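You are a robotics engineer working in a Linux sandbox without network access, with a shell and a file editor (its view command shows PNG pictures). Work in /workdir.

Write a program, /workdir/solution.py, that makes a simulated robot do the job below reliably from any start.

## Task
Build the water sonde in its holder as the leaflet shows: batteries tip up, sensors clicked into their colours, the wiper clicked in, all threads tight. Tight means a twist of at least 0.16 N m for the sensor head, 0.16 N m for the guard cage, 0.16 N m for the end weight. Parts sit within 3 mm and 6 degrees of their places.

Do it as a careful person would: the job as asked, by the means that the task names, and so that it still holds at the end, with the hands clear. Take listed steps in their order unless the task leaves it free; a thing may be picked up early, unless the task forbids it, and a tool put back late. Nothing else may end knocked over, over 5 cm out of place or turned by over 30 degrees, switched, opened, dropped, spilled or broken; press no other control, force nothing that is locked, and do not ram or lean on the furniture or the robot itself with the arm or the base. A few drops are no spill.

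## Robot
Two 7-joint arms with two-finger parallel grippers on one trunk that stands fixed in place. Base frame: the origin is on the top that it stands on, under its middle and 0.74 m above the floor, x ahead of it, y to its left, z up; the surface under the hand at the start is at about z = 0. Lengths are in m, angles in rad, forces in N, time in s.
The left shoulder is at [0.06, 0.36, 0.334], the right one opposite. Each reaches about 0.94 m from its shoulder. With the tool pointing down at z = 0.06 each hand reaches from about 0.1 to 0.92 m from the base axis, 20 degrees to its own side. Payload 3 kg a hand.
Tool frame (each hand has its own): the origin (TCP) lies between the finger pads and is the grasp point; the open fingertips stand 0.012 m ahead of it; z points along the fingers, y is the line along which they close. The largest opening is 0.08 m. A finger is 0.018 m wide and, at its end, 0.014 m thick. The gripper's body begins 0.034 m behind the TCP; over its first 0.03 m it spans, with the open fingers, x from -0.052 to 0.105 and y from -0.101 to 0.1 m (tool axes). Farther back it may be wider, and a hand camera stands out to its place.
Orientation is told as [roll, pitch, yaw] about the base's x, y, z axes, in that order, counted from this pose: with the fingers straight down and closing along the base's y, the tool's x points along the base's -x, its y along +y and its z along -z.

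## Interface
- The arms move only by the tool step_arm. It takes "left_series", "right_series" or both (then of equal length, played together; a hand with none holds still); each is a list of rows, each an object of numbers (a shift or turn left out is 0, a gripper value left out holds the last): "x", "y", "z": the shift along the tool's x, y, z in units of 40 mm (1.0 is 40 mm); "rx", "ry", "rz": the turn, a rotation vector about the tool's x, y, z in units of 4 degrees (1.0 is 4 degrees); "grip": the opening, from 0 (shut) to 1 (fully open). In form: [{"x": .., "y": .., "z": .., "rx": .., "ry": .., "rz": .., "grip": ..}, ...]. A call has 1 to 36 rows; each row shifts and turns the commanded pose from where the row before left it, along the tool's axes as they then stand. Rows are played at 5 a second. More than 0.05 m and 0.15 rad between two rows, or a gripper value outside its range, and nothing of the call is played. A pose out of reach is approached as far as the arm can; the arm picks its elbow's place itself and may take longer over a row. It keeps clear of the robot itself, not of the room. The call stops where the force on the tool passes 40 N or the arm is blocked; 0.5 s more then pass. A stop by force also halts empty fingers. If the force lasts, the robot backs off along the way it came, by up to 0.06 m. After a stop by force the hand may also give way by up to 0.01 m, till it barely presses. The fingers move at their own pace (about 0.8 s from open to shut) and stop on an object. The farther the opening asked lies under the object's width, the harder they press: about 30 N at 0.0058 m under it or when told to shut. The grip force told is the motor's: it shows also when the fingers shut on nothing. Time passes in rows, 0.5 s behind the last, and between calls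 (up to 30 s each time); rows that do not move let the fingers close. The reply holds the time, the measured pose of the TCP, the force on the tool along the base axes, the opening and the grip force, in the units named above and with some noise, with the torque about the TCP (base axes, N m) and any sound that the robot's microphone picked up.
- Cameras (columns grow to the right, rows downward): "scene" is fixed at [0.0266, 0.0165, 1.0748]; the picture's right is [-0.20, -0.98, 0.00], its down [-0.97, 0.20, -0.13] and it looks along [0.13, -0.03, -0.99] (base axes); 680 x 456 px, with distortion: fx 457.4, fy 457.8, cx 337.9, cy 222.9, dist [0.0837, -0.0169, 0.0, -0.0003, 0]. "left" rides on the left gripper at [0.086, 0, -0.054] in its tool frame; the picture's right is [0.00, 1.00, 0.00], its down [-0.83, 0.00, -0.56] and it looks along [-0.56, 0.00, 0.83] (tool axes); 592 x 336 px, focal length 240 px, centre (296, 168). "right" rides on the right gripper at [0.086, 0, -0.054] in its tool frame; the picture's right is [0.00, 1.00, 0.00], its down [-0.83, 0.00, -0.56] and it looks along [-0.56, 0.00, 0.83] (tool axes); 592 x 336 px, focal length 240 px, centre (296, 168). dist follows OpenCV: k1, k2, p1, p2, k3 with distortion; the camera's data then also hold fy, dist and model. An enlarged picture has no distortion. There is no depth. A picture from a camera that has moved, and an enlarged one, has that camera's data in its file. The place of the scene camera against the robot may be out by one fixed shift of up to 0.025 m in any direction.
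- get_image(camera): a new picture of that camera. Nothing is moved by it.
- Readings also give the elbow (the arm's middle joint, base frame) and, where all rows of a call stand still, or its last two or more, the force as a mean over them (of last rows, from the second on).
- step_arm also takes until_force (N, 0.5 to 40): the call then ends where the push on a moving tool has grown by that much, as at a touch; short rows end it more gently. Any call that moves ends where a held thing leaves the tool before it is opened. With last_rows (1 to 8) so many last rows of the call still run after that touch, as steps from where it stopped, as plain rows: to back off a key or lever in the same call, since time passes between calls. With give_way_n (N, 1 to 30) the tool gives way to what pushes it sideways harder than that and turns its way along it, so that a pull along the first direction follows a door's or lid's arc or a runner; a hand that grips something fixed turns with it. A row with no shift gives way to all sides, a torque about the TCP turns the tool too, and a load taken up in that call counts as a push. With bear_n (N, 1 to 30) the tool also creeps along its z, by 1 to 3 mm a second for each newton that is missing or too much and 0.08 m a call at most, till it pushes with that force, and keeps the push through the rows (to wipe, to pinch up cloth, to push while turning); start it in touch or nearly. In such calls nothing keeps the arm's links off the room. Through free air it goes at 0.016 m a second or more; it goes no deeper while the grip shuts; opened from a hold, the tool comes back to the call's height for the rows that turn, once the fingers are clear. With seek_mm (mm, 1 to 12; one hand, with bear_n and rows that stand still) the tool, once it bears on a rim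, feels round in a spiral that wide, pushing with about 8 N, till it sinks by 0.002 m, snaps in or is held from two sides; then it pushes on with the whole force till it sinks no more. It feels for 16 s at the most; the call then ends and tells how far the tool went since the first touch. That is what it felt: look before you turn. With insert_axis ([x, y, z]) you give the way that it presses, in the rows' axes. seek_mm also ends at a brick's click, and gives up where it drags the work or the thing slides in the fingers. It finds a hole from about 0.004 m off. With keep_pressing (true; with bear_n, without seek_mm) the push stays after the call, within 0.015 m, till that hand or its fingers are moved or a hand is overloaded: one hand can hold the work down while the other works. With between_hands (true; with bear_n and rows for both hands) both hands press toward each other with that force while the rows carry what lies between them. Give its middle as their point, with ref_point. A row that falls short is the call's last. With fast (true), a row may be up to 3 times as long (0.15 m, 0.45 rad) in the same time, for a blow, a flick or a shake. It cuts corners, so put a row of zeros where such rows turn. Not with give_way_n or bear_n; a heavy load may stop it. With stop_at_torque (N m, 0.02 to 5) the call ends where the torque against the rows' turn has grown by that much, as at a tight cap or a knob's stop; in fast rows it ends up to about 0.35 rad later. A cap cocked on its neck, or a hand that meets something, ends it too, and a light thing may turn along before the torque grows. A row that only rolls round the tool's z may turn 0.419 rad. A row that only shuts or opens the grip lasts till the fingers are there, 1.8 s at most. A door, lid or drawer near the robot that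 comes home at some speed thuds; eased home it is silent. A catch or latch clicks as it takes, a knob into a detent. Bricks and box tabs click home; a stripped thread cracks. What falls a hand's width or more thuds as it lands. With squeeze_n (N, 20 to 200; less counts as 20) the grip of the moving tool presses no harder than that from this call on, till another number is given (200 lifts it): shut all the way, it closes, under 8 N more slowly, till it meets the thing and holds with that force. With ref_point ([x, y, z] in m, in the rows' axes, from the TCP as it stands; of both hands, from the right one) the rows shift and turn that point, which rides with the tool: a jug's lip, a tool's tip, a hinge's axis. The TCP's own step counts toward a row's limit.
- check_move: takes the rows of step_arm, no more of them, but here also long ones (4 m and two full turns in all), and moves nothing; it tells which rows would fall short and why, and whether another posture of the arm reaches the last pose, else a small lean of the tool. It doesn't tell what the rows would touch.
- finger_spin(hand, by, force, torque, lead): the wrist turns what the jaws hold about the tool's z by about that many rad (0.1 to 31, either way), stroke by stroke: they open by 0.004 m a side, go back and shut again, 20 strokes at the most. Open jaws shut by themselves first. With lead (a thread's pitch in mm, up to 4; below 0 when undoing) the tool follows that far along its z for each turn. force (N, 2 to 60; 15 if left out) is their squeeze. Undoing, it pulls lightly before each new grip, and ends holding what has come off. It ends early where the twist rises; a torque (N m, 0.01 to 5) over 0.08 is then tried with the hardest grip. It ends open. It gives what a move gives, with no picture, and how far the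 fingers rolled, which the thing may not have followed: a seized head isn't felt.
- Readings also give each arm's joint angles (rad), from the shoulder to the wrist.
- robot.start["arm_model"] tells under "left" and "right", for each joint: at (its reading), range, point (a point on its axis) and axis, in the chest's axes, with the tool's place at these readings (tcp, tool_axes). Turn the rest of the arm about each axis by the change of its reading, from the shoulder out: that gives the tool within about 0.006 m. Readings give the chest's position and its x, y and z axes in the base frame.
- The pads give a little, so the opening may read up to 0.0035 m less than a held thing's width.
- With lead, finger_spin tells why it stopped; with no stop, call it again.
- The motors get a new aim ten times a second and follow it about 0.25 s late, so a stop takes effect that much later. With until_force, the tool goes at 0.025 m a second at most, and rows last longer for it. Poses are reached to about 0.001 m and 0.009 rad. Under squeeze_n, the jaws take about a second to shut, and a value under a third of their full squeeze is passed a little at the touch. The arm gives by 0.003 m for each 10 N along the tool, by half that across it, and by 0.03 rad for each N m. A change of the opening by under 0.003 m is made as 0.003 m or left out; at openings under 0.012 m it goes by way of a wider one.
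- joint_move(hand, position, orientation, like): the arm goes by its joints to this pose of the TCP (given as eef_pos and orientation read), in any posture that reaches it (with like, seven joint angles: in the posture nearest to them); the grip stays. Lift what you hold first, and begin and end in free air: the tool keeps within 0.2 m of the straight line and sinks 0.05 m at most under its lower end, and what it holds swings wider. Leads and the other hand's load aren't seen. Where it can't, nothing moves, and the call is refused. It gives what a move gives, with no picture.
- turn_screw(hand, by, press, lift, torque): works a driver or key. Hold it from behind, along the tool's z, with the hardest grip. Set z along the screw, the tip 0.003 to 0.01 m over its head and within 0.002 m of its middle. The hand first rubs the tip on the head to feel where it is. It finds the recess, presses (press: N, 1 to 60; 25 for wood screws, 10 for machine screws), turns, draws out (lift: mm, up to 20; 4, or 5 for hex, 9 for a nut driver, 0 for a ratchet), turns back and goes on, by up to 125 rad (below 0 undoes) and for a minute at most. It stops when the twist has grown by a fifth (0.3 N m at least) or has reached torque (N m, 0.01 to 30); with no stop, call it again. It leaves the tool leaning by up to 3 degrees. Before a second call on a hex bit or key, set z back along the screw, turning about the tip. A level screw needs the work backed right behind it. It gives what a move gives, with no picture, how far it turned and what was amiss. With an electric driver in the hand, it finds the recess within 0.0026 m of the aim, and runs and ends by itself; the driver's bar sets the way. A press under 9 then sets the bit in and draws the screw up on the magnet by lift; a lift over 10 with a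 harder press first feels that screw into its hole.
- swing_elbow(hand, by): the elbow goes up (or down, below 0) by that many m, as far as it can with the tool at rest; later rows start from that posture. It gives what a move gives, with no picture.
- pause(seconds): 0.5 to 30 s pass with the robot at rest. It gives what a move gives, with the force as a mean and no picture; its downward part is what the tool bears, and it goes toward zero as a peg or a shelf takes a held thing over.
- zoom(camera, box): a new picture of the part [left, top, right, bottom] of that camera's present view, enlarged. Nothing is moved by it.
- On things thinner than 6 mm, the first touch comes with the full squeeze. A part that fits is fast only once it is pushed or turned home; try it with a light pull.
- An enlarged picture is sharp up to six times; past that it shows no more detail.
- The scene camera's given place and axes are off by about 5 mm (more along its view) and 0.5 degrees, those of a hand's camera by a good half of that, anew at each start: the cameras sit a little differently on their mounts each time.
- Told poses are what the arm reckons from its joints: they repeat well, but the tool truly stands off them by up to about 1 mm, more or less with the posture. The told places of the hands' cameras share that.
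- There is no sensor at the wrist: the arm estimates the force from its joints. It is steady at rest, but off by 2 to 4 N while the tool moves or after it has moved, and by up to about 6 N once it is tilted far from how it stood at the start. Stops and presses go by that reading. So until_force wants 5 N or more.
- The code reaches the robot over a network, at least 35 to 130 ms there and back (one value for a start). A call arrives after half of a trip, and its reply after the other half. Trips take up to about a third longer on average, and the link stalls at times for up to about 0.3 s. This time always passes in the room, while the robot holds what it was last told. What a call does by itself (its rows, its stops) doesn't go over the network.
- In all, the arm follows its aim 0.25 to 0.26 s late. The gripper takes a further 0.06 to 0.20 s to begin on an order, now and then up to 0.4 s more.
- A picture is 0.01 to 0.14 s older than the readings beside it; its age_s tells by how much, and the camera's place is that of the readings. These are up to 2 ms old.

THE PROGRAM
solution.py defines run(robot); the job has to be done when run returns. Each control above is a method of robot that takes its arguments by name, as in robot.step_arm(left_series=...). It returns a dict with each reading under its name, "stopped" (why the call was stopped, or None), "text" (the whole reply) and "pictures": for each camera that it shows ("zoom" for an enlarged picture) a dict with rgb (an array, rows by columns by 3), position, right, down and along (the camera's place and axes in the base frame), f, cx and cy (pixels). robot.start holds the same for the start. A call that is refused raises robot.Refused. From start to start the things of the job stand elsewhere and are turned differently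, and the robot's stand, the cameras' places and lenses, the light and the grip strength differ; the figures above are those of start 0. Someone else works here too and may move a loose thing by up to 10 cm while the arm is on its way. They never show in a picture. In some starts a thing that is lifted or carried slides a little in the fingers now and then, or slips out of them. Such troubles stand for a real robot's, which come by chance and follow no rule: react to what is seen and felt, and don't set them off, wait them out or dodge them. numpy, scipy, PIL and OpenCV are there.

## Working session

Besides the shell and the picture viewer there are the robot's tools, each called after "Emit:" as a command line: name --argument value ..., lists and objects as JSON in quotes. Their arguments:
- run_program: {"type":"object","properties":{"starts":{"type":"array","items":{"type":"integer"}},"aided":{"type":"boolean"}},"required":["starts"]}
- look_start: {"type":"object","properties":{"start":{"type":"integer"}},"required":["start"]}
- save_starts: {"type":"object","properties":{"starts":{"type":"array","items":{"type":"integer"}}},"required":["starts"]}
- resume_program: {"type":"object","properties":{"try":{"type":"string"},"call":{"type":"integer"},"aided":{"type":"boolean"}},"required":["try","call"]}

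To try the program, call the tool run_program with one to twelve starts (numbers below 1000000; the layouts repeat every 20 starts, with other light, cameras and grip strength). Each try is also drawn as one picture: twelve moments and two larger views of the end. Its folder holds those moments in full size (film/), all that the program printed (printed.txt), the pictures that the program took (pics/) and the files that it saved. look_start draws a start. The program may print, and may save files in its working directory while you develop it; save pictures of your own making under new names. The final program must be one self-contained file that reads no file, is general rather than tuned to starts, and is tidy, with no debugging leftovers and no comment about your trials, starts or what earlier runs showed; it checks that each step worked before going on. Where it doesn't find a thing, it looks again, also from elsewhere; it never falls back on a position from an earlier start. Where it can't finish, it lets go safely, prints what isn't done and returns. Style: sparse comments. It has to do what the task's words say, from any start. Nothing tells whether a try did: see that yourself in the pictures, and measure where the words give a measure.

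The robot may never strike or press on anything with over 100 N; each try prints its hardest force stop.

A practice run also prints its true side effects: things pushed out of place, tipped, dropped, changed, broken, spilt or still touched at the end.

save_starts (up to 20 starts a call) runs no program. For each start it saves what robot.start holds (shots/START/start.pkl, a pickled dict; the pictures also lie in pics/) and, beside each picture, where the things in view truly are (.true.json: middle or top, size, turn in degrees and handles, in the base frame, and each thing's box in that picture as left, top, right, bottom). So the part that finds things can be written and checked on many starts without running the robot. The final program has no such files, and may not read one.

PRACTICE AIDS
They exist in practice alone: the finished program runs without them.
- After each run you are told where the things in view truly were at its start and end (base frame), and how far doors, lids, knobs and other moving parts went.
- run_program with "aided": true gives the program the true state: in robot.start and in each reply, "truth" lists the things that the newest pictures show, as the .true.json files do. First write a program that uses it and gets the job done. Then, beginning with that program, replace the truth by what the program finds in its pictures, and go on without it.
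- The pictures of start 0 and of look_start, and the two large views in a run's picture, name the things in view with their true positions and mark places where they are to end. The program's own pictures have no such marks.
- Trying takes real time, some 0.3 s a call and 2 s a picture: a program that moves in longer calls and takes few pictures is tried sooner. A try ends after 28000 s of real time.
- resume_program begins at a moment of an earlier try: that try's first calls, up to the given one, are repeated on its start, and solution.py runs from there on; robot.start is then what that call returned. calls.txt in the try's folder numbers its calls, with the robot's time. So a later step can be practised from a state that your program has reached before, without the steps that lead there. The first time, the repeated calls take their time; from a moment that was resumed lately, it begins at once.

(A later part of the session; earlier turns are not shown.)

```bash
cd /workdir && cat src/g_plan.py
```

```text
# ---------------------------------------------------------------- planning grasps

RISE, DETOUR = 0.095, 3.0
YAWS = np.arange(24) * np.pi / 12
ORIGIN = Pose(np.zeros(3))
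# Leans of the tool about its x and y in degrees, from the plainest grasps to the last resorts.
LEANS = [sorted({(a * x, b * y) for x, y in tier for a in (1, -1) for b in (1, -1)})
         for tier in ([(0, 0)], [(0, 12)], [(0, 22), (15, 0)], [(0, 32), (15, 15), (25, 0)], [(0, 42), (25, 15), (20, 30)])]


@dataclass
class Way:
    """A straight move of a tool from free air to where it works."""
    start: Pose
    end: Pose
    opening: float
    cost: float = 0.0
    hold: Pose = None
    seat: Pose = None
    arm: Arm = None
    q: np.ndarray = None     # the posture at the start

    @property
    def poses(self):
        return [self.start.moved((self.end.p - self.start.p) * t) for t in np.linspace(0, 1, 5)]


def clear_of(points, ways, back=0.0):
    """The ways on which the hand keeps clear of these points at their end, or so far before it."""
    if not ways:
        return []
    p = np.array([way.end.p + back * unit(way.start.p - way.end.p) for way in ways])
    return list(itertools.compress(ways, hand_slack(p, np.array([way.end.r for way in ways]), ways[0].opening, points) > 0))


def passable(arm, obstacles, ways, load=None):
    """The ways that the arm can take, with their postures, the best first."""
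    if not (ways := clear_of(obstacles.points, ways)):
        return []
    q, index = arm.chain.postures([way.start for way in ways])
    last, slack = obstacles.follow(q, [ways[k].poses for k in index], ways[0].opening, load)
    costs = np.maximum(arm.chain.strain(q), arm.chain.strain(last)) + 0.03 * abs(q - arm.q).max(1)
    costs += 60 * np.maximum(0.012 - slack, 0) + sum(2.0 * (abs(q - dead)[:, :4].max(1) < 0.3) for dead in arm.dead_ends)
    found = [replace(ways[k], arm=arm, q=q[i], cost=ways[k].cost + costs[i]) for i, k in enumerate(index) if slack[i] > 0]
    return sorted(found, key=lambda way: way.cost)


def held_width(kind, hold):
    """The part's width between the pads; 0 if they would barely meet it."""
    heights = np.arange(0, kind.length, MM / 2)
    x, _, z = hold(np.outer(heights, Z)).T
    between = heights[(abs(x) < 0.007) & (z > -0.008) & (z < 0.0095)]
    return kind.width(between[2], between[-3]) if len(between) > 5 else 0.0


def by_top(hold):
    return hold.axis[2] < -0.7 and abs(hold.axis[1]) < 0.1


def grasps(kind, pose, offset=0.0, lean=(0, 0), gap=0.02):
    """Ways down to a part that rests at this pose: to its upper end if it stands, else to its side."""
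    if abs(pose.axis[2]) > 0.7:
        at = kind.grip if pose.axis[2] > 0 else min(kind.sides[0] * MM, 0.02)
        spots = [(pose, at, pose.yaw + yaw, 0.0) for yaw in (YAWS[::12] if kind is WIPER else YAWS)] * (lean[0] == 0)
    else:
        ends = [pose] + [pose @ Pose(Z * kind.length, DOWN)] * (kind is CAGE)
        spots = [(end, side * MM, np.arctan2(end.axis[1], end.axis[0]) + about, 0.1 * about + 0.05 * k)
                 for end in ends for k, side in enumerate(kind.sides) for about in (0, np.pi)]
    skin, leaning = pose(kind.skin), Pose(X * offset, turn(np.radians([*lean, 0])))
    floor, rise, ways = max(skin[:, 2].min(), 0.0) + 0.0012, max(RISE, np.ptp(skin[:, 2]) + 0.02), []
    for shallow in (0.0, 0.004, 0.008):
        for end, at, yaw, cost in spots:
            tool = from_above(end(Z * at), yaw) @ leaning
            low = tool(skin_of(hand_solids(min(kind.width(at, at) + gap, OPEN))[:2], 1.0))[:, 2].min()
            tool = tool.moved(-max((floor - low) / -tool.axis[2], shallow) * tool.axis)
            hold = tool.inverse() @ end
            if not kind.period:
                across = unit(np.cross(Y, hold.axis))
                hold.r = np.array([across, np.cross(hold.axis, across), hold.axis]).T
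            if width := held_width(kind, hold):
                cost += 0.015 * norm(lean) + 25 * max(0.02 - gap, 0)
                ways.append(Way(tool.moved(Z * rise), tool, min(width + gap, OPEN), cost, hold))
        if ways := clear_of(skin, clear_of(skin, ways), 0.015):
            break
    return ways


def takings(kind, hold, offset=0.0):
    """Ways for a second hand to the top of a part that the first has by this hold, in the part's frame."""
    ways = [replace(way, start=way.end.moved(0.055 * Z)) for way in grasps(kind, ORIGIN, offset, gap=0.026)]
    return clear_of(hold.local(skin_of(hand_solids(held_width(kind, hold) + 0.012), 0.008)), ways)


class Planner(Bench):
    def plan_pick(self, part, any_hold=False):
        """The best way to pick the part up, and the style of that grasp."""
        rooms = [(arm, self.obstacles(arm, PARK, [part])) for arm in self.arms]
        offsets = part.offsets if part.pose.axis[2] > 0.7 and not any_hold else (0.0,)
        plans = []
        for leans, gap in itertools.product(LEANS, (0.02, 0.009)):
            for (arm, obstacles), offset, lean in itertools.product(rooms, offsets, leans):
                for way in passable(arm, obstacles, grasps(part.kind, part.pose, offset, lean, gap))[:6]:
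                    sequel = 0.0 if any_hold else self.sequel(arm, part, way.hold)
                    plans.append((replace(way, cost=way.cost + sequel), (offset, lean, gap)))
                    if sequel < DETOUR:
                        break
            if any(way.cost < (0.6 if any_hold else 1.1) for way, _ in plans):
                break
        if all(way.cost == np.inf for way, _ in plans):
            raise Trouble(f"no hand can get at the {part.name}")
        return min(plans, key=lambda plan: plan[0].cost)

    def sequel(self, arm, part, hold):
        """The cost of what follows a grasp: putting the part in, handing it over, or moving it to take it anew."""
        if entry := self.plan_entry(arm, part, hold):
            return entry.cost
        if takings(part.kind, hold):
            return 0.5
        return DETOUR if part.seat is None and self.world.block_under(part.middle) is None else np.inf

    def pick_cost(self, part, any_hold=False):
        with suppress(Trouble):
            return self.plan_pick(part, any_hold)[0].cost
        return np.inf

    def plan_entry(self, arm, part, hold):
        """The best way to put a part that is held like this into a seat, or None. A cell may be let go early."""
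        if not by_top(hold):
            return None
        kind, carrier = part.kind, part.carrier.pose
        obstacles = self.obstacles(arm, PARK, [part])
        top = max(thing.skin[:, 2].max() for thing in self.world.sonde() if thing is not part)
        yaws = np.arange(0, 6, kind.period) if kind in (HOUSING, WIPER) else YAWS
        for early in (0.0, 0.008, 0.017) if kind in (BATTERY, CAPSULE) else (0.0,):
            ways = []
            for point, yaw in itertools.product(self.world.free_seats(part), yaws):
                seat = upright(point, yaw)
                end = carrier @ seat @ hold.inverse()
                camera_outside = end.r[:, 0] @ carrier.r @ unit(point * [1, 1, 0])
                ways.append(Way(end.moved(Z * max(top + 0.018 - carrier(point)[2], 0.045)), end.moved(Z * early),
                                held_width(kind, hold) + 0.007, 50 * early - 0.2 * camera_outside, hold, seat))
            for way in passable(arm, obstacles, ways):
                return way
        return None

    def plan_touch(self, part):
        """A way for the fingertips onto the top of a seated part."""
        kind, carrier = part.kind, part.carrier.pose
        home = carrier @ part.seat
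        spot = home(Z * (kind.length + 0.012)) + 0.004 * carrier.r @ unit(part.seat.p * [1, 1, 0])
        rise, opening = part.pose.p[2] - home.p[2] + 0.014, 0.04 * (kind.width(0, kind.length) > 0.04)
        ways = [Way(from_above(spot + Z * rise, yaw), from_above(spot, yaw), opening) for yaw in carrier.yaw + YAWS]
        for arm in sorted(self.arms, key=self.parked):
            for way in passable(arm, self.obstacles(arm, PARK, [part] + [part.carrier] * (kind is WEIGHT)), ways):
                return way
        raise Trouble(f"no hand can get at the seated {part.name}")

    def plan_strokes(self, part, sense):
        """A way onto a part that rests on its thread, and the angle through which the wrist is free to roll there."""
        point, plans = (part.carrier.pose @ part.seat)(Z * (part.kind.grip + 0.0015)), []
        opening = part.kind.width(0, part.kind.length) + 0.014
        for arm in self.arms:
            chain, obstacles = arm.chain, self.obstacles(arm, PARK, [part])
            rolls = spaced(chain.low[6] + 0.2, chain.high[6] - 0.2, 0.12)
            for q in chain.postures([from_above(point, 0.0)])[0]:
                rolls = rolls[::int(sense * np.sign((rolls[1] - rolls[0]) * chain.forward(q)[3][0, 6] @ -Z))]
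                turned = np.column_stack([np.tile(q[:6], (len(rolls), 1)), rolls])
                free = obstacles.slack(turned, opening) > 0
                run = max((list(run) for ok, run in itertools.groupby(range(len(rolls)), free.__getitem__) if ok), key=len, default=[])
                if len(run) > 4:
                    end = chain.pose(turned[run[0]])
                    start = end.moved(Z * 0.05)
                    above, sound = chain.solve([start], turned[run[0]])
                    sweep = abs(rolls[run[-1]] - rolls[run[0]])
                    if sound[0] and obstacles.slack(above, opening)[0] > 0:
                        cost = chain.strain(turned[len(rolls) // 2]) + 0.1 * abs(above[0, :6] - arm.q[:6]).max() + 3 / sweep
                        plans.append((Way(start, end, opening, cost, arm=arm, q=above[0]), sweep))
        if not plans:
            raise Trouble(f"no hand has room to turn the {part.name}")
        return min(plans, key=lambda plan: plan[0].cost)

    def plan_handover(self, giver, part):
        """The giver's posture for a handover in free air, and the taker's way."""
        taker, kind = self.other(giver), part.kind
        options = [ways for offset in part.offsets if (ways := takings(kind, part.hold, offset))]
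        options = [(entry.cost, ways) for ways in options if (entry := self.plan_entry(taker, part, ways[0].hold))]
        if not options:
            raise Trouble(f"the {taker.name} hand cannot take over the {part.name}")
        ways, side = min(options, key=lambda option: option[0])[1], np.sign(taker.chain.shoulder[1])
        axes = [turn(Z * bearing) @ turn(X * -side * tilt) for tilt in (0.5, 0.9, 1.3, 1.6) for bearing in (0, 0.6, -0.6)]
        poses = [Pose(np.array(middle) - r @ kind.middle, r @ turn(Z * roll)) for r in axes for roll in YAWS[::3]
                 for middle in itertools.product((0.28, 0.4), (-0.22, 0.0, 0.22), (0.18, 0.26, 0.36))]
        poses = [pose for pose in poses if (pose.r @ part.hold.r.T)[:, 2] @ (side * Y - Z) > 0.5]
        q, index = giver.chain.postures([pose @ part.hold.inverse() for pose in poses])
        costs = giver.chain.strain(q) + np.array([2 * poses[k].p[2] + 0.3 * angle(poses[k].axis, Z) for k in index])
        room, plans, tried = self.obstacles(giver, PARK), [], set()
        for i in np.argsort(costs):
            pose, tool = poses[index[i]], giver.chain.pose(q[i])
            if index[i] in tried or room.slack(q[i][None], giver.width + 0.012, giver.load, 0.09)[0] < 0.015:
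                continue
            tried.add(index[i])
            placed = [replace(way, start=pose @ way.start, end=pose @ way.end) for way in ways[::1 + len(ways) // 12]]
            for way in passable(taker, self.obstacles(taker, q[i]), placed)[:1]:
                there = taker.chain.solve([way.end], way.q)[0][0]
                out = Way(tool, tool.moved(-0.06 * tool.axis), giver.width + 0.012)
                if self.obstacles(giver, there).follow(q[i][None], [out.poses], out.opening)[1][0] > 0:
                    plans.append((costs[i] + way.cost, q[i], way))
            if len(plans) > 5 or len(tried) > 60:
                break
        if not plans:
            raise Trouble(f"the hands find no room to pass the {part.name}")
        return min(plans, key=lambda plan: plan[0])[1:]

    def rests(self, arm, part):
        """Ways to put the held part down on a roomy part of the table: upright if held by its top, else as it rested."""
        obstacles, ways = self.obstacles(arm, PARK), []
        axes = swing(part.hold.axis, Z) if by_top(part.hold) else part.pose.r @ part.hold.r.T
        solid = np.vstack([part.hold(part.kind.skin), skin_of(hand_solids(arm.width), 1.0)])
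        spots = np.array(list(itertools.product(spaced(0.24, 0.56, 0.04), spaced(-0.45, 0.45, 0.05), [0.02])))
        shoulders = np.min([np.linalg.norm((spots - each.chain.shoulder)[:, :2], axis=1) for each in self.arms], 0)
        rooms = np.minimum(obstacles.all.query(spots)[0], 0.11) - 0.6 * np.maximum(0.35 - shoulders, 0)
        for k, yaw in itertools.product(np.argsort(-rooms)[:16], YAWS[::3]):
            r = turn(Z * yaw) @ axes
            end = Pose((spots[k] - r @ arm.load.mean(0)) * [1, 1, 0] - Z * (solid @ r[2]).min(), r)
            ways.append(Way(end.moved(Z * RISE), end.moved(Z * MM), min(arm.width + 0.014, OPEN), -10 * rooms[k]))
        return passable(arm, obstacles, ways, arm.load)

    def plan_detour(self, arm, part):
        """A way to put the held part down where a good hold can be had when its turn comes."""
        plans = []
        for way in self.rests(arm, part)[:80:8]:
            with self.world.at_turn_of(part):
                plans.append((self.pick_cost(replace(part, pose=way.end.moved(-Z * MM) @ part.hold, hold=None)), way))
            if plans[-1][0] < 1.1:
                break
        if all(cost >= DETOUR for cost, _ in plans):
            raise Trouble(f"there is no better place for the {part.name}")
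        return min(plans, key=lambda plan: plan[0])[1]

    def crowded(self):
        """The parts beside the holder that will be hard to get at once the sonde stands there, with that cost."""
        world, costs = self.world, {}
        for part in world.placed(world.sonde()):
            if part in world.parts[1:] and not world.block_under(part.middle) and norm(part.middle - world.holder.middle) < 0.2:
                with world.at_turn_of(part):
                    costs[part] = self.pick_cost(part)
        return {part: cost for part, cost in costs.items() if cost > 1.8}
```

```bash
cd /workdir && cat src/h_job.py
```

```text
# ---------------------------------------------------------------- the job

TOUCH, PRESS = 8, 28         # N
TWIST = 0.4                  # N m, with room for the error of its reading
PITCH, TURNS = 0.002, 3      # of all three threads
PLAY = 0.0018                # how far from its seat's height a part may be felt
# Where a part's foot tries for its hole, in mm along the tool's x and y.
PROBES = np.array([(0, 0), (0, 0), (2, 0), (-2, 0), (0, 1.5), (0, -1.5), (4, 0), (-4, 0)]) * MM


def fit_held(views, arm, part):
    """Measures how a part sits between the fingers, where it may have slid."""
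    kind, tool, fits = part.kind, arm.pose, []
    slack = [0.8, 0.3, 2.5, 0.4, 2, 3 * (kind.period > 0)] if by_top(part.hold) else [2.5, 1, 2, 3 * (kind.period > 0), 3, 1]
    rolls = (0, 0.19, -0.19) if kind is WIPER and not by_top(part.hold) else (0,)
    for roll, slide, tilt in itertools.product(rolls, (0, 0.005), (0, 0.08, -0.08, 0.16, -0.16)):
        guess = (tool @ part.hold @ upright(0 * Z, roll)).moved(-slide * Z).turned(turn(tool.r[:, 1] * tilt), tool.p)
        pose, share, _ = fit_edges(views, kind, guess, slack, frame=tool)
        fits.append((share + (slide == tilt == 0) * (0.15 if kind is WIPER else 0.04), pose))
    part.hold = tool.inverse() @ max(fits, key=lambda fit: fit[0])[1]


def read_rings(view, pose):
    """The sensor head's pose with the turn that its coloured rings show."""
    rings = [(hole + circle(16) * 6.5 + Z * RINGS) * MM for hole in SENSOR_HOLES]
    fits = []
    for turned in (pose @ upright(0 * Z, yaw) for yaw in np.arange(90) * np.pi / 45):
        fits.append((np.mean([view.odds[LOOKS[colour]][view.cells(turned(ring))] for colour, ring in zip(SENSOR_COLOURS, rings)]), turned))
    score, pose = max(fits, key=lambda fit: fit[0])
    if score < 0.3 * 255:
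        raise Trouble("the colours of the sensor head are not clear")
    return pose


class Job(Planner):
    def prepare(self):
        world = self.world
        for arm in self.arms:
            arm.go(arm.pose.moved(Z * max(0.42 - arm.pose.p[2], 0.01)), 0.04)
        self.survey([world.leaflet, world.holder])
        if world.leaflet.pose is None or world.holder.pose is None:
            raise Trouble("the holder and the leaflet were not both found")
        for arm in self.arms:
            self.park(self.other(arm))
            self.calibrate(arm)
        self.survey([thing for thing in world.things if thing is not world.holder])

    def approach(self, way):
        """Brings an arm to the start of a way."""
        arm = way.arm
        if self.other(arm).part is None:
            self.park(self.other(arm))
        self.travel(arm, way.q)
        arm.way = way
        if arm.part is None:
            arm.open(way.opening)
        return arm

    @staticmethod
    def leave(arm):
        """Takes the hand back out the way it came in."""
        out = unit(arm.way.start.p - arm.way.end.p)
        if (left := (arm.way.start.p - arm.pose.p) @ out) > 0.002:
            arm.move(arm.aim.moved(out * left), 0.012)
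        arm.way = None

    def look(self, arm, points, but=()):
        view = arm.look(points)
        view.screens += [(t.kind.bodies, t.pose) for t in self.world.placed(but) if norm(t.middle - points.mean(0)) < 0.2]
        return view

    # ---- picking up

    def locate(self, arm, part):
        """Measures a loose part under the hand."""
        view = self.look(arm, np.vstack([part.skin[::9] + 0.025 * side for side in circle(4)]), [part])
        score, pose = self.world.best([view], part, part.middle, 0.025)
        if score < FOUND:
            part.lose()
            raise Trouble(f"the {part.name} is not where it was")
        turns = part.kind.period > 0 or abs(pose.axis[2]) < 0.7
        yaws = YAWS[:6] if part.kind is HOUSING and abs(pose.axis[2]) > 0.7 else [0.0]
        fits = [fit_edges([view], part.kind, pose @ upright(0 * Z, yaw), [2, 2, 0, 0, 0, 5 * turns]) for yaw in yaws]
        part.pose = max(fits, key=lambda fit: fit[1])[0]

    def seize(self, arm, part, way):
        """Goes in to a grasp and shuts the fingers on the part."""
        arm.go(way.end.moved(unit(way.start.p - way.end.p) * norm(arm.way.start.p - arm.way.end.p)))
        arm.way = way
        arm.move(way.end, 0.005, until_force=TOUCH)
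        if norm(arm.pose.p - way.end.p) > 0.003:
            raise Trouble(f"something is in the way to the {part.name}")
        arm.close()
        if not -0.004 < arm.width - held_width(part.kind, way.hold) < 0.002:
            if part.hold is None:
                part.lose(upset=True)
            raise Trouble(f"the fingers missed the {part.name}")

    def fetch(self, part, any_hold=False):
        """Picks the part up. Returns the arm."""
        for _ in range(3):
            way, style = self.plan_pick(part, any_hold)
            arm = self.approach(way)
            if part.seat is None:
                self.locate(arm, part)
            near = [new for new in grasps(part.kind, part.pose, *style) if norm(new.end.p - way.end.p) < 0.012
                    and norm(rotvec(new.end.r.T @ way.end.r)) < 0.14 and new.hold.axis @ way.hold.axis > 0.9]
            if near and self.obstacles(arm, but=[part]).follow(arm.q[None], [near[0].poses], near[0].opening)[1][0] > 0:
                self.seize(arm, part, near[0])
                arm.part, part.hold, part.seat, part.misfit = part, near[0].hold, None, False
                part.pose = arm.pose @ part.hold
                self.leave(arm)
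                return arm
        raise Trouble(f"the {part.name} keeps moving")

    def put_down(self, way):
        arm = self.approach(way)
        arm.move(way.end.moved(-0.004 * Z), 0.003, until_force=TOUCH - 2)
        part = arm.disown()
        part.upset |= part.pose.axis[2] > 0.7 and 1 not in part.kind.stands
        arm.open(way.opening)
        self.leave(arm)

    def make_room(self, crowded):
        """Moves parts away from the holder while that is still easy."""
        for part, later in list(crowded.items()):
            if part.pose is not None and part.seat is None and self.pick_cost(part, True) + 1 < min(later, DETOUR):
                del crowded[part]
                try:
                    self.put_down(self.plan_detour(self.fetch(part, True), part))
                except Trouble:
                    self.withdraw()
                    self.empty_hands()

    def ready(self, part):
        """Gets the part into a hand in such a way that it can go in. Returns the way in."""
        for _ in range(4):
            if part.hold is None:
                self.fetch(part)
            arm = next(arm for arm in self.arms if arm.part is part)
            if way := self.plan_entry(arm, part, part.hold):
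                return way
            if takings(part.kind, part.hold):
                self.hand_over(arm, part)
            else:
                self.put_down(self.plan_detour(arm, part))
        raise Trouble(f"the {part.name} cannot be brought to its place")

    def hand_over(self, giver, part):
        q, way = self.plan_handover(giver, part)
        self.park(way.arm)
        self.travel(giver, q)
        taker = self.approach(way)
        skin = giver.pose(giver.load)
        views = [taker.look(skin), giver.look(skin)]
        for view, arm in zip(views, (giver, taker)):
            view.screens.append((hand_solids(arm.width), arm.pose))
        before = giver.pose @ part.hold
        fit_held(views, giver, part)
        change = giver.pose @ part.hold @ before.inverse()
        self.seize(taker, part, replace(way, start=change @ way.start, end=change @ way.end))
        giver.disown()
        taker.part, part.hold = part, way.hold
        giver.way = Way(giver.aim.moved(-0.06 * giver.aim.axis), giver.aim, giver.width + 0.014)
        giver.open(giver.way.opening)
        self.leave(giver)
        taker.way = None
        self.park(giver)

    # ---- putting in

    def gauge(self, arm, part):
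        """Measures the held part and what it goes onto in one picture."""
        carrier = part.carrier
        view = self.look(arm, np.vstack([arm.pose(arm.load), carrier.skin[::3]]), [carrier])
        view.screens.append((carrier.kind.bodies, carrier.pose))
        fit_held([view], arm, part)
        view.screens[-1] = (part.kind.bodies, arm.pose @ part.hold)
        pose, share, _ = fit_edges([view], carrier.kind, carrier.pose, [1.5, 1.5, 0, 0, 0, 2 * (carrier.kind.period > 0)])
        if share > 0.3:
            self.world.shift(carrier, pose)

    def insert(self, part, way):
        """Lowers the held part into its seat and lets go of it."""
        arm, carrier = self.approach(way), part.carrier
        mouth = carrier.kind.length - way.seat.p[2]
        early = (way.end @ way.hold).p[2] - (carrier.pose @ way.seat).p[2]
        entered = max(mouth - 0.003, 0.0075)

        def tool(height, aside=0.0):
            return carrier.pose @ way.seat.moved(Z * height + aside * unit(way.seat.p * [1, 1, 0])) @ part.hold.inverse()

        def height():
            return carrier.pose.local((arm.pose @ part.hold).p)[2] - way.seat.p[2]

        self.gauge(arm, part)
        arm.go(tool(height(), 0.003))
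        if arm.move(tool(mouth + 0.005, 0.003), 0.005, until_force=TOUCH)["stopped"] and height() > mouth + 0.012:
            raise Trouble(f"something is in the way of the {part.name}")
        for probe in PROBES:
            if not probe.any():
                self.gauge(arm, part)
            aside = arm.pose.r[:, :2] @ probe
            over = tool(max(height(), mouth + 0.004)).moved(aside)
            arm.move(over)
            arm.settle(over)
            arm.move(tool(early - 0.002).moved(aside), 0.0025, until_force=TOUCH)
            if height() < entered:
                arm.disown().seat, part.turned = way.seat, False
                arm.open(way.opening)
                self.leave(arm)
                return
            arm.move(arm.aim.moved(Z * 0.005))
        raise Trouble(f"the {part.name} does not go in")

    def touch_top(self, part):
        """Feels for a seated part's top with the fingertips and presses it home. Returns how much too high it stays."""
        way = self.plan_touch(part)
        arm = self.approach(way)
        felt = arm.move(way.end.moved(-0.007 * Z), 0.0015, until_force=TOUCH)["stopped"]
        high = arm.pose.p[2] - way.end.p[2]
        if felt and (part.joint == "click" and high < 0.007 or part.joint == "push" and high > PLAY):
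            arm.move(Pose(np.append(arm.aim.p[:2], way.end.p[2] - 0.012), arm.aim.r), 0.0012, until_force=PRESS)
            high = arm.pose.p[2] - way.end.p[2]
        self.leave(arm)
        if not felt:
            part.lose(upset=True)
            raise Trouble(f"the {part.name} is not in its seat")
        part.pose = (part.carrier.pose @ part.seat).moved(Z * high * (high > PLAY))
        return high

    def strokes(self, part, total, squeeze, **options):
        """Turns a part on its thread in long strokes. Returns the arm, open round it, and its room to roll either way."""
        sense, left, stops = np.sign(total), abs(total), 0
        way, sweep = self.plan_strokes(part, sense)
        arm = self.approach(way)
        arm.move(way.end, 0.005, until_force=TOUCH)
        if norm(arm.pose.p - way.end.p) > 0.003:
            raise Trouble(f"something is in the way to the {part.name}")
        first, part.turned = arm.q[6], True
        while left > 0.1 and stops < 3:
            arm.roll(-sense * abs(arm.q[6] - first))
            arm.settle(Pose(way.end.p, arm.aim.r))
            arm.close(squeeze)
            if arm.width < part.kind.width(0, part.kind.length) - 0.01:
                part.lose(upset=True)
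                raise Trouble(f"the {part.name} is not on its thread")
            arm.move(arm.aim.moved(-0.0015 * sense * Z))
            stops += bool(arm.roll(sense * min(left, sweep), **options)["stopped"])
            left -= max(abs(arm.q[6] - first), 0.1)
            arm.open(way.opening)
        arm.roll(sense * (sweep / 2 - abs(arm.q[6] - first)))
        arm.settle(Pose(way.end.p, arm.aim.r))
        return arm, sweep / 2

    def screw(self, part):
        """Runs a part down its thread, then tightens it till a further try no longer turns it."""
        if part.kind is CAGE and not part.turned and self.touch_top(part) < PITCH * TURNS / 2:
            part.pose, part.misfit = part.pose @ Pose(Z * CAGE.length, DOWN), True
            raise Trouble("the guard cage has its plain end down")
        arm, room = self.strokes(part, 2 * np.pi * TURNS - 1.2, 20, stop_at_torque=TWIST)
        middle = arm.aim
        for _ in range(int(12 / min(room, 1.0))):
            reply = arm.spin(min(room, 1.0), force=30, torque=TWIST, lead=PITCH / MM)
            if "torque asked" in (reply["stopped"] or "") and reply["fingers rolled"] < 0.15:
                self.leave(arm)
                return
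            arm.move(middle)
        part.misfit = True
        raise Trouble(f"the {part.name} does not get tight")

    def unscrew(self, part):
        self.leave(self.strokes(part, -2 * np.pi * TURNS - 1.5, 40)[0])
        part.turned = False
        self.touch_top(part)

    def inspect_head(self):
        head, arm = self.world.head, min(self.arms, key=self.parked)
        if not self.visit(arm, [viewpoint(head.middle + 0.03 * Z, yaw, 0.22) for yaw in YAWS[::3]]):
            raise Trouble("the sensor head cannot be looked at")
        view = self.look(arm, head.skin, [head])
        head.pose = fit_edges([view], HEAD, read_rings(view, head.pose), [1.5, 1.5, 0, 0, 0, 4])[0]
        head.seat = head.carrier.pose.inverse() @ head.pose

    def fit(self, part):
        """Takes a part from where it is to its place, and checks it there."""
        if part.misfit and part.turned:
            self.unscrew(part)
        if part.seat is None or part.misfit:
            self.insert(part, self.ready(part))
        if part.joint == "thread":
            self.screw(part)
        if (high := self.touch_top(part)) > PLAY:
            part.misfit = True
            raise Trouble(f"the {part.name} stands {high / MM:.0f} mm too high")
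        if part.kind is HEAD:
            self.inspect_head()
        part.built = True

    def build(self, part):
        """Fits one part, starting again from wherever a mishap leaves it."""
        searches = tries_in_hand = 0
        for _ in range(10):
            try:
                if part.pose is None:
                    searches += 1
                    self.search(part, searches)
                return self.fit(part)
            except Trouble as trouble:
                print(f"Trying again: {trouble}.")
                self.withdraw()
                if isinstance(trouble, Slipped):
                    self.world.expect_in_seat(part)
                tries_in_hand = (tries_in_hand + 1) * (part.hold is not None)
                if tries_in_hand > (0 if 1 in part.kind.stands else 1):
                    self.empty_hands()
        raise Trouble(f"the {part.name} could not be fitted")

    def assemble(self):
        crowded = self.crowded()
        for part in self.world.parts:
            crowded.pop(part, None)
            if not part.built:
                self.make_room(crowded)
                self.build(part)

    def withdraw(self):
        for arm in sorted(self.arms, key=lambda arm: arm.part is not None):
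            for _ in range(2):
                with suppress(Trouble):
                    if arm.way is not None and arm.part is None:
                        arm.open(max(arm.way.opening, arm.width))
                    if arm.way is not None:
                        self.leave(arm)

    def empty_hands(self):
        for arm in self.arms:
            if arm.part is not None:
                with suppress(Trouble):
                    for way in self.rests(arm, arm.part)[:1]:
                        self.put_down(way)
        self.withdraw()

    def finish(self):
        self.empty_hands()
        for arm in self.arms:
            with suppress(Trouble):
                self.park(arm)


def run(robot):
    job = Job(robot)
    try:
        job.prepare()
        job.assemble()
    except Trouble as trouble:
        print(f"Stopped: {trouble}.")
    job.finish()
    missing = [part.name for part in job.world.parts if not part.built]
    print("Not done: " + ", ".join(missing) + "." if missing else "The sonde is built.")
```

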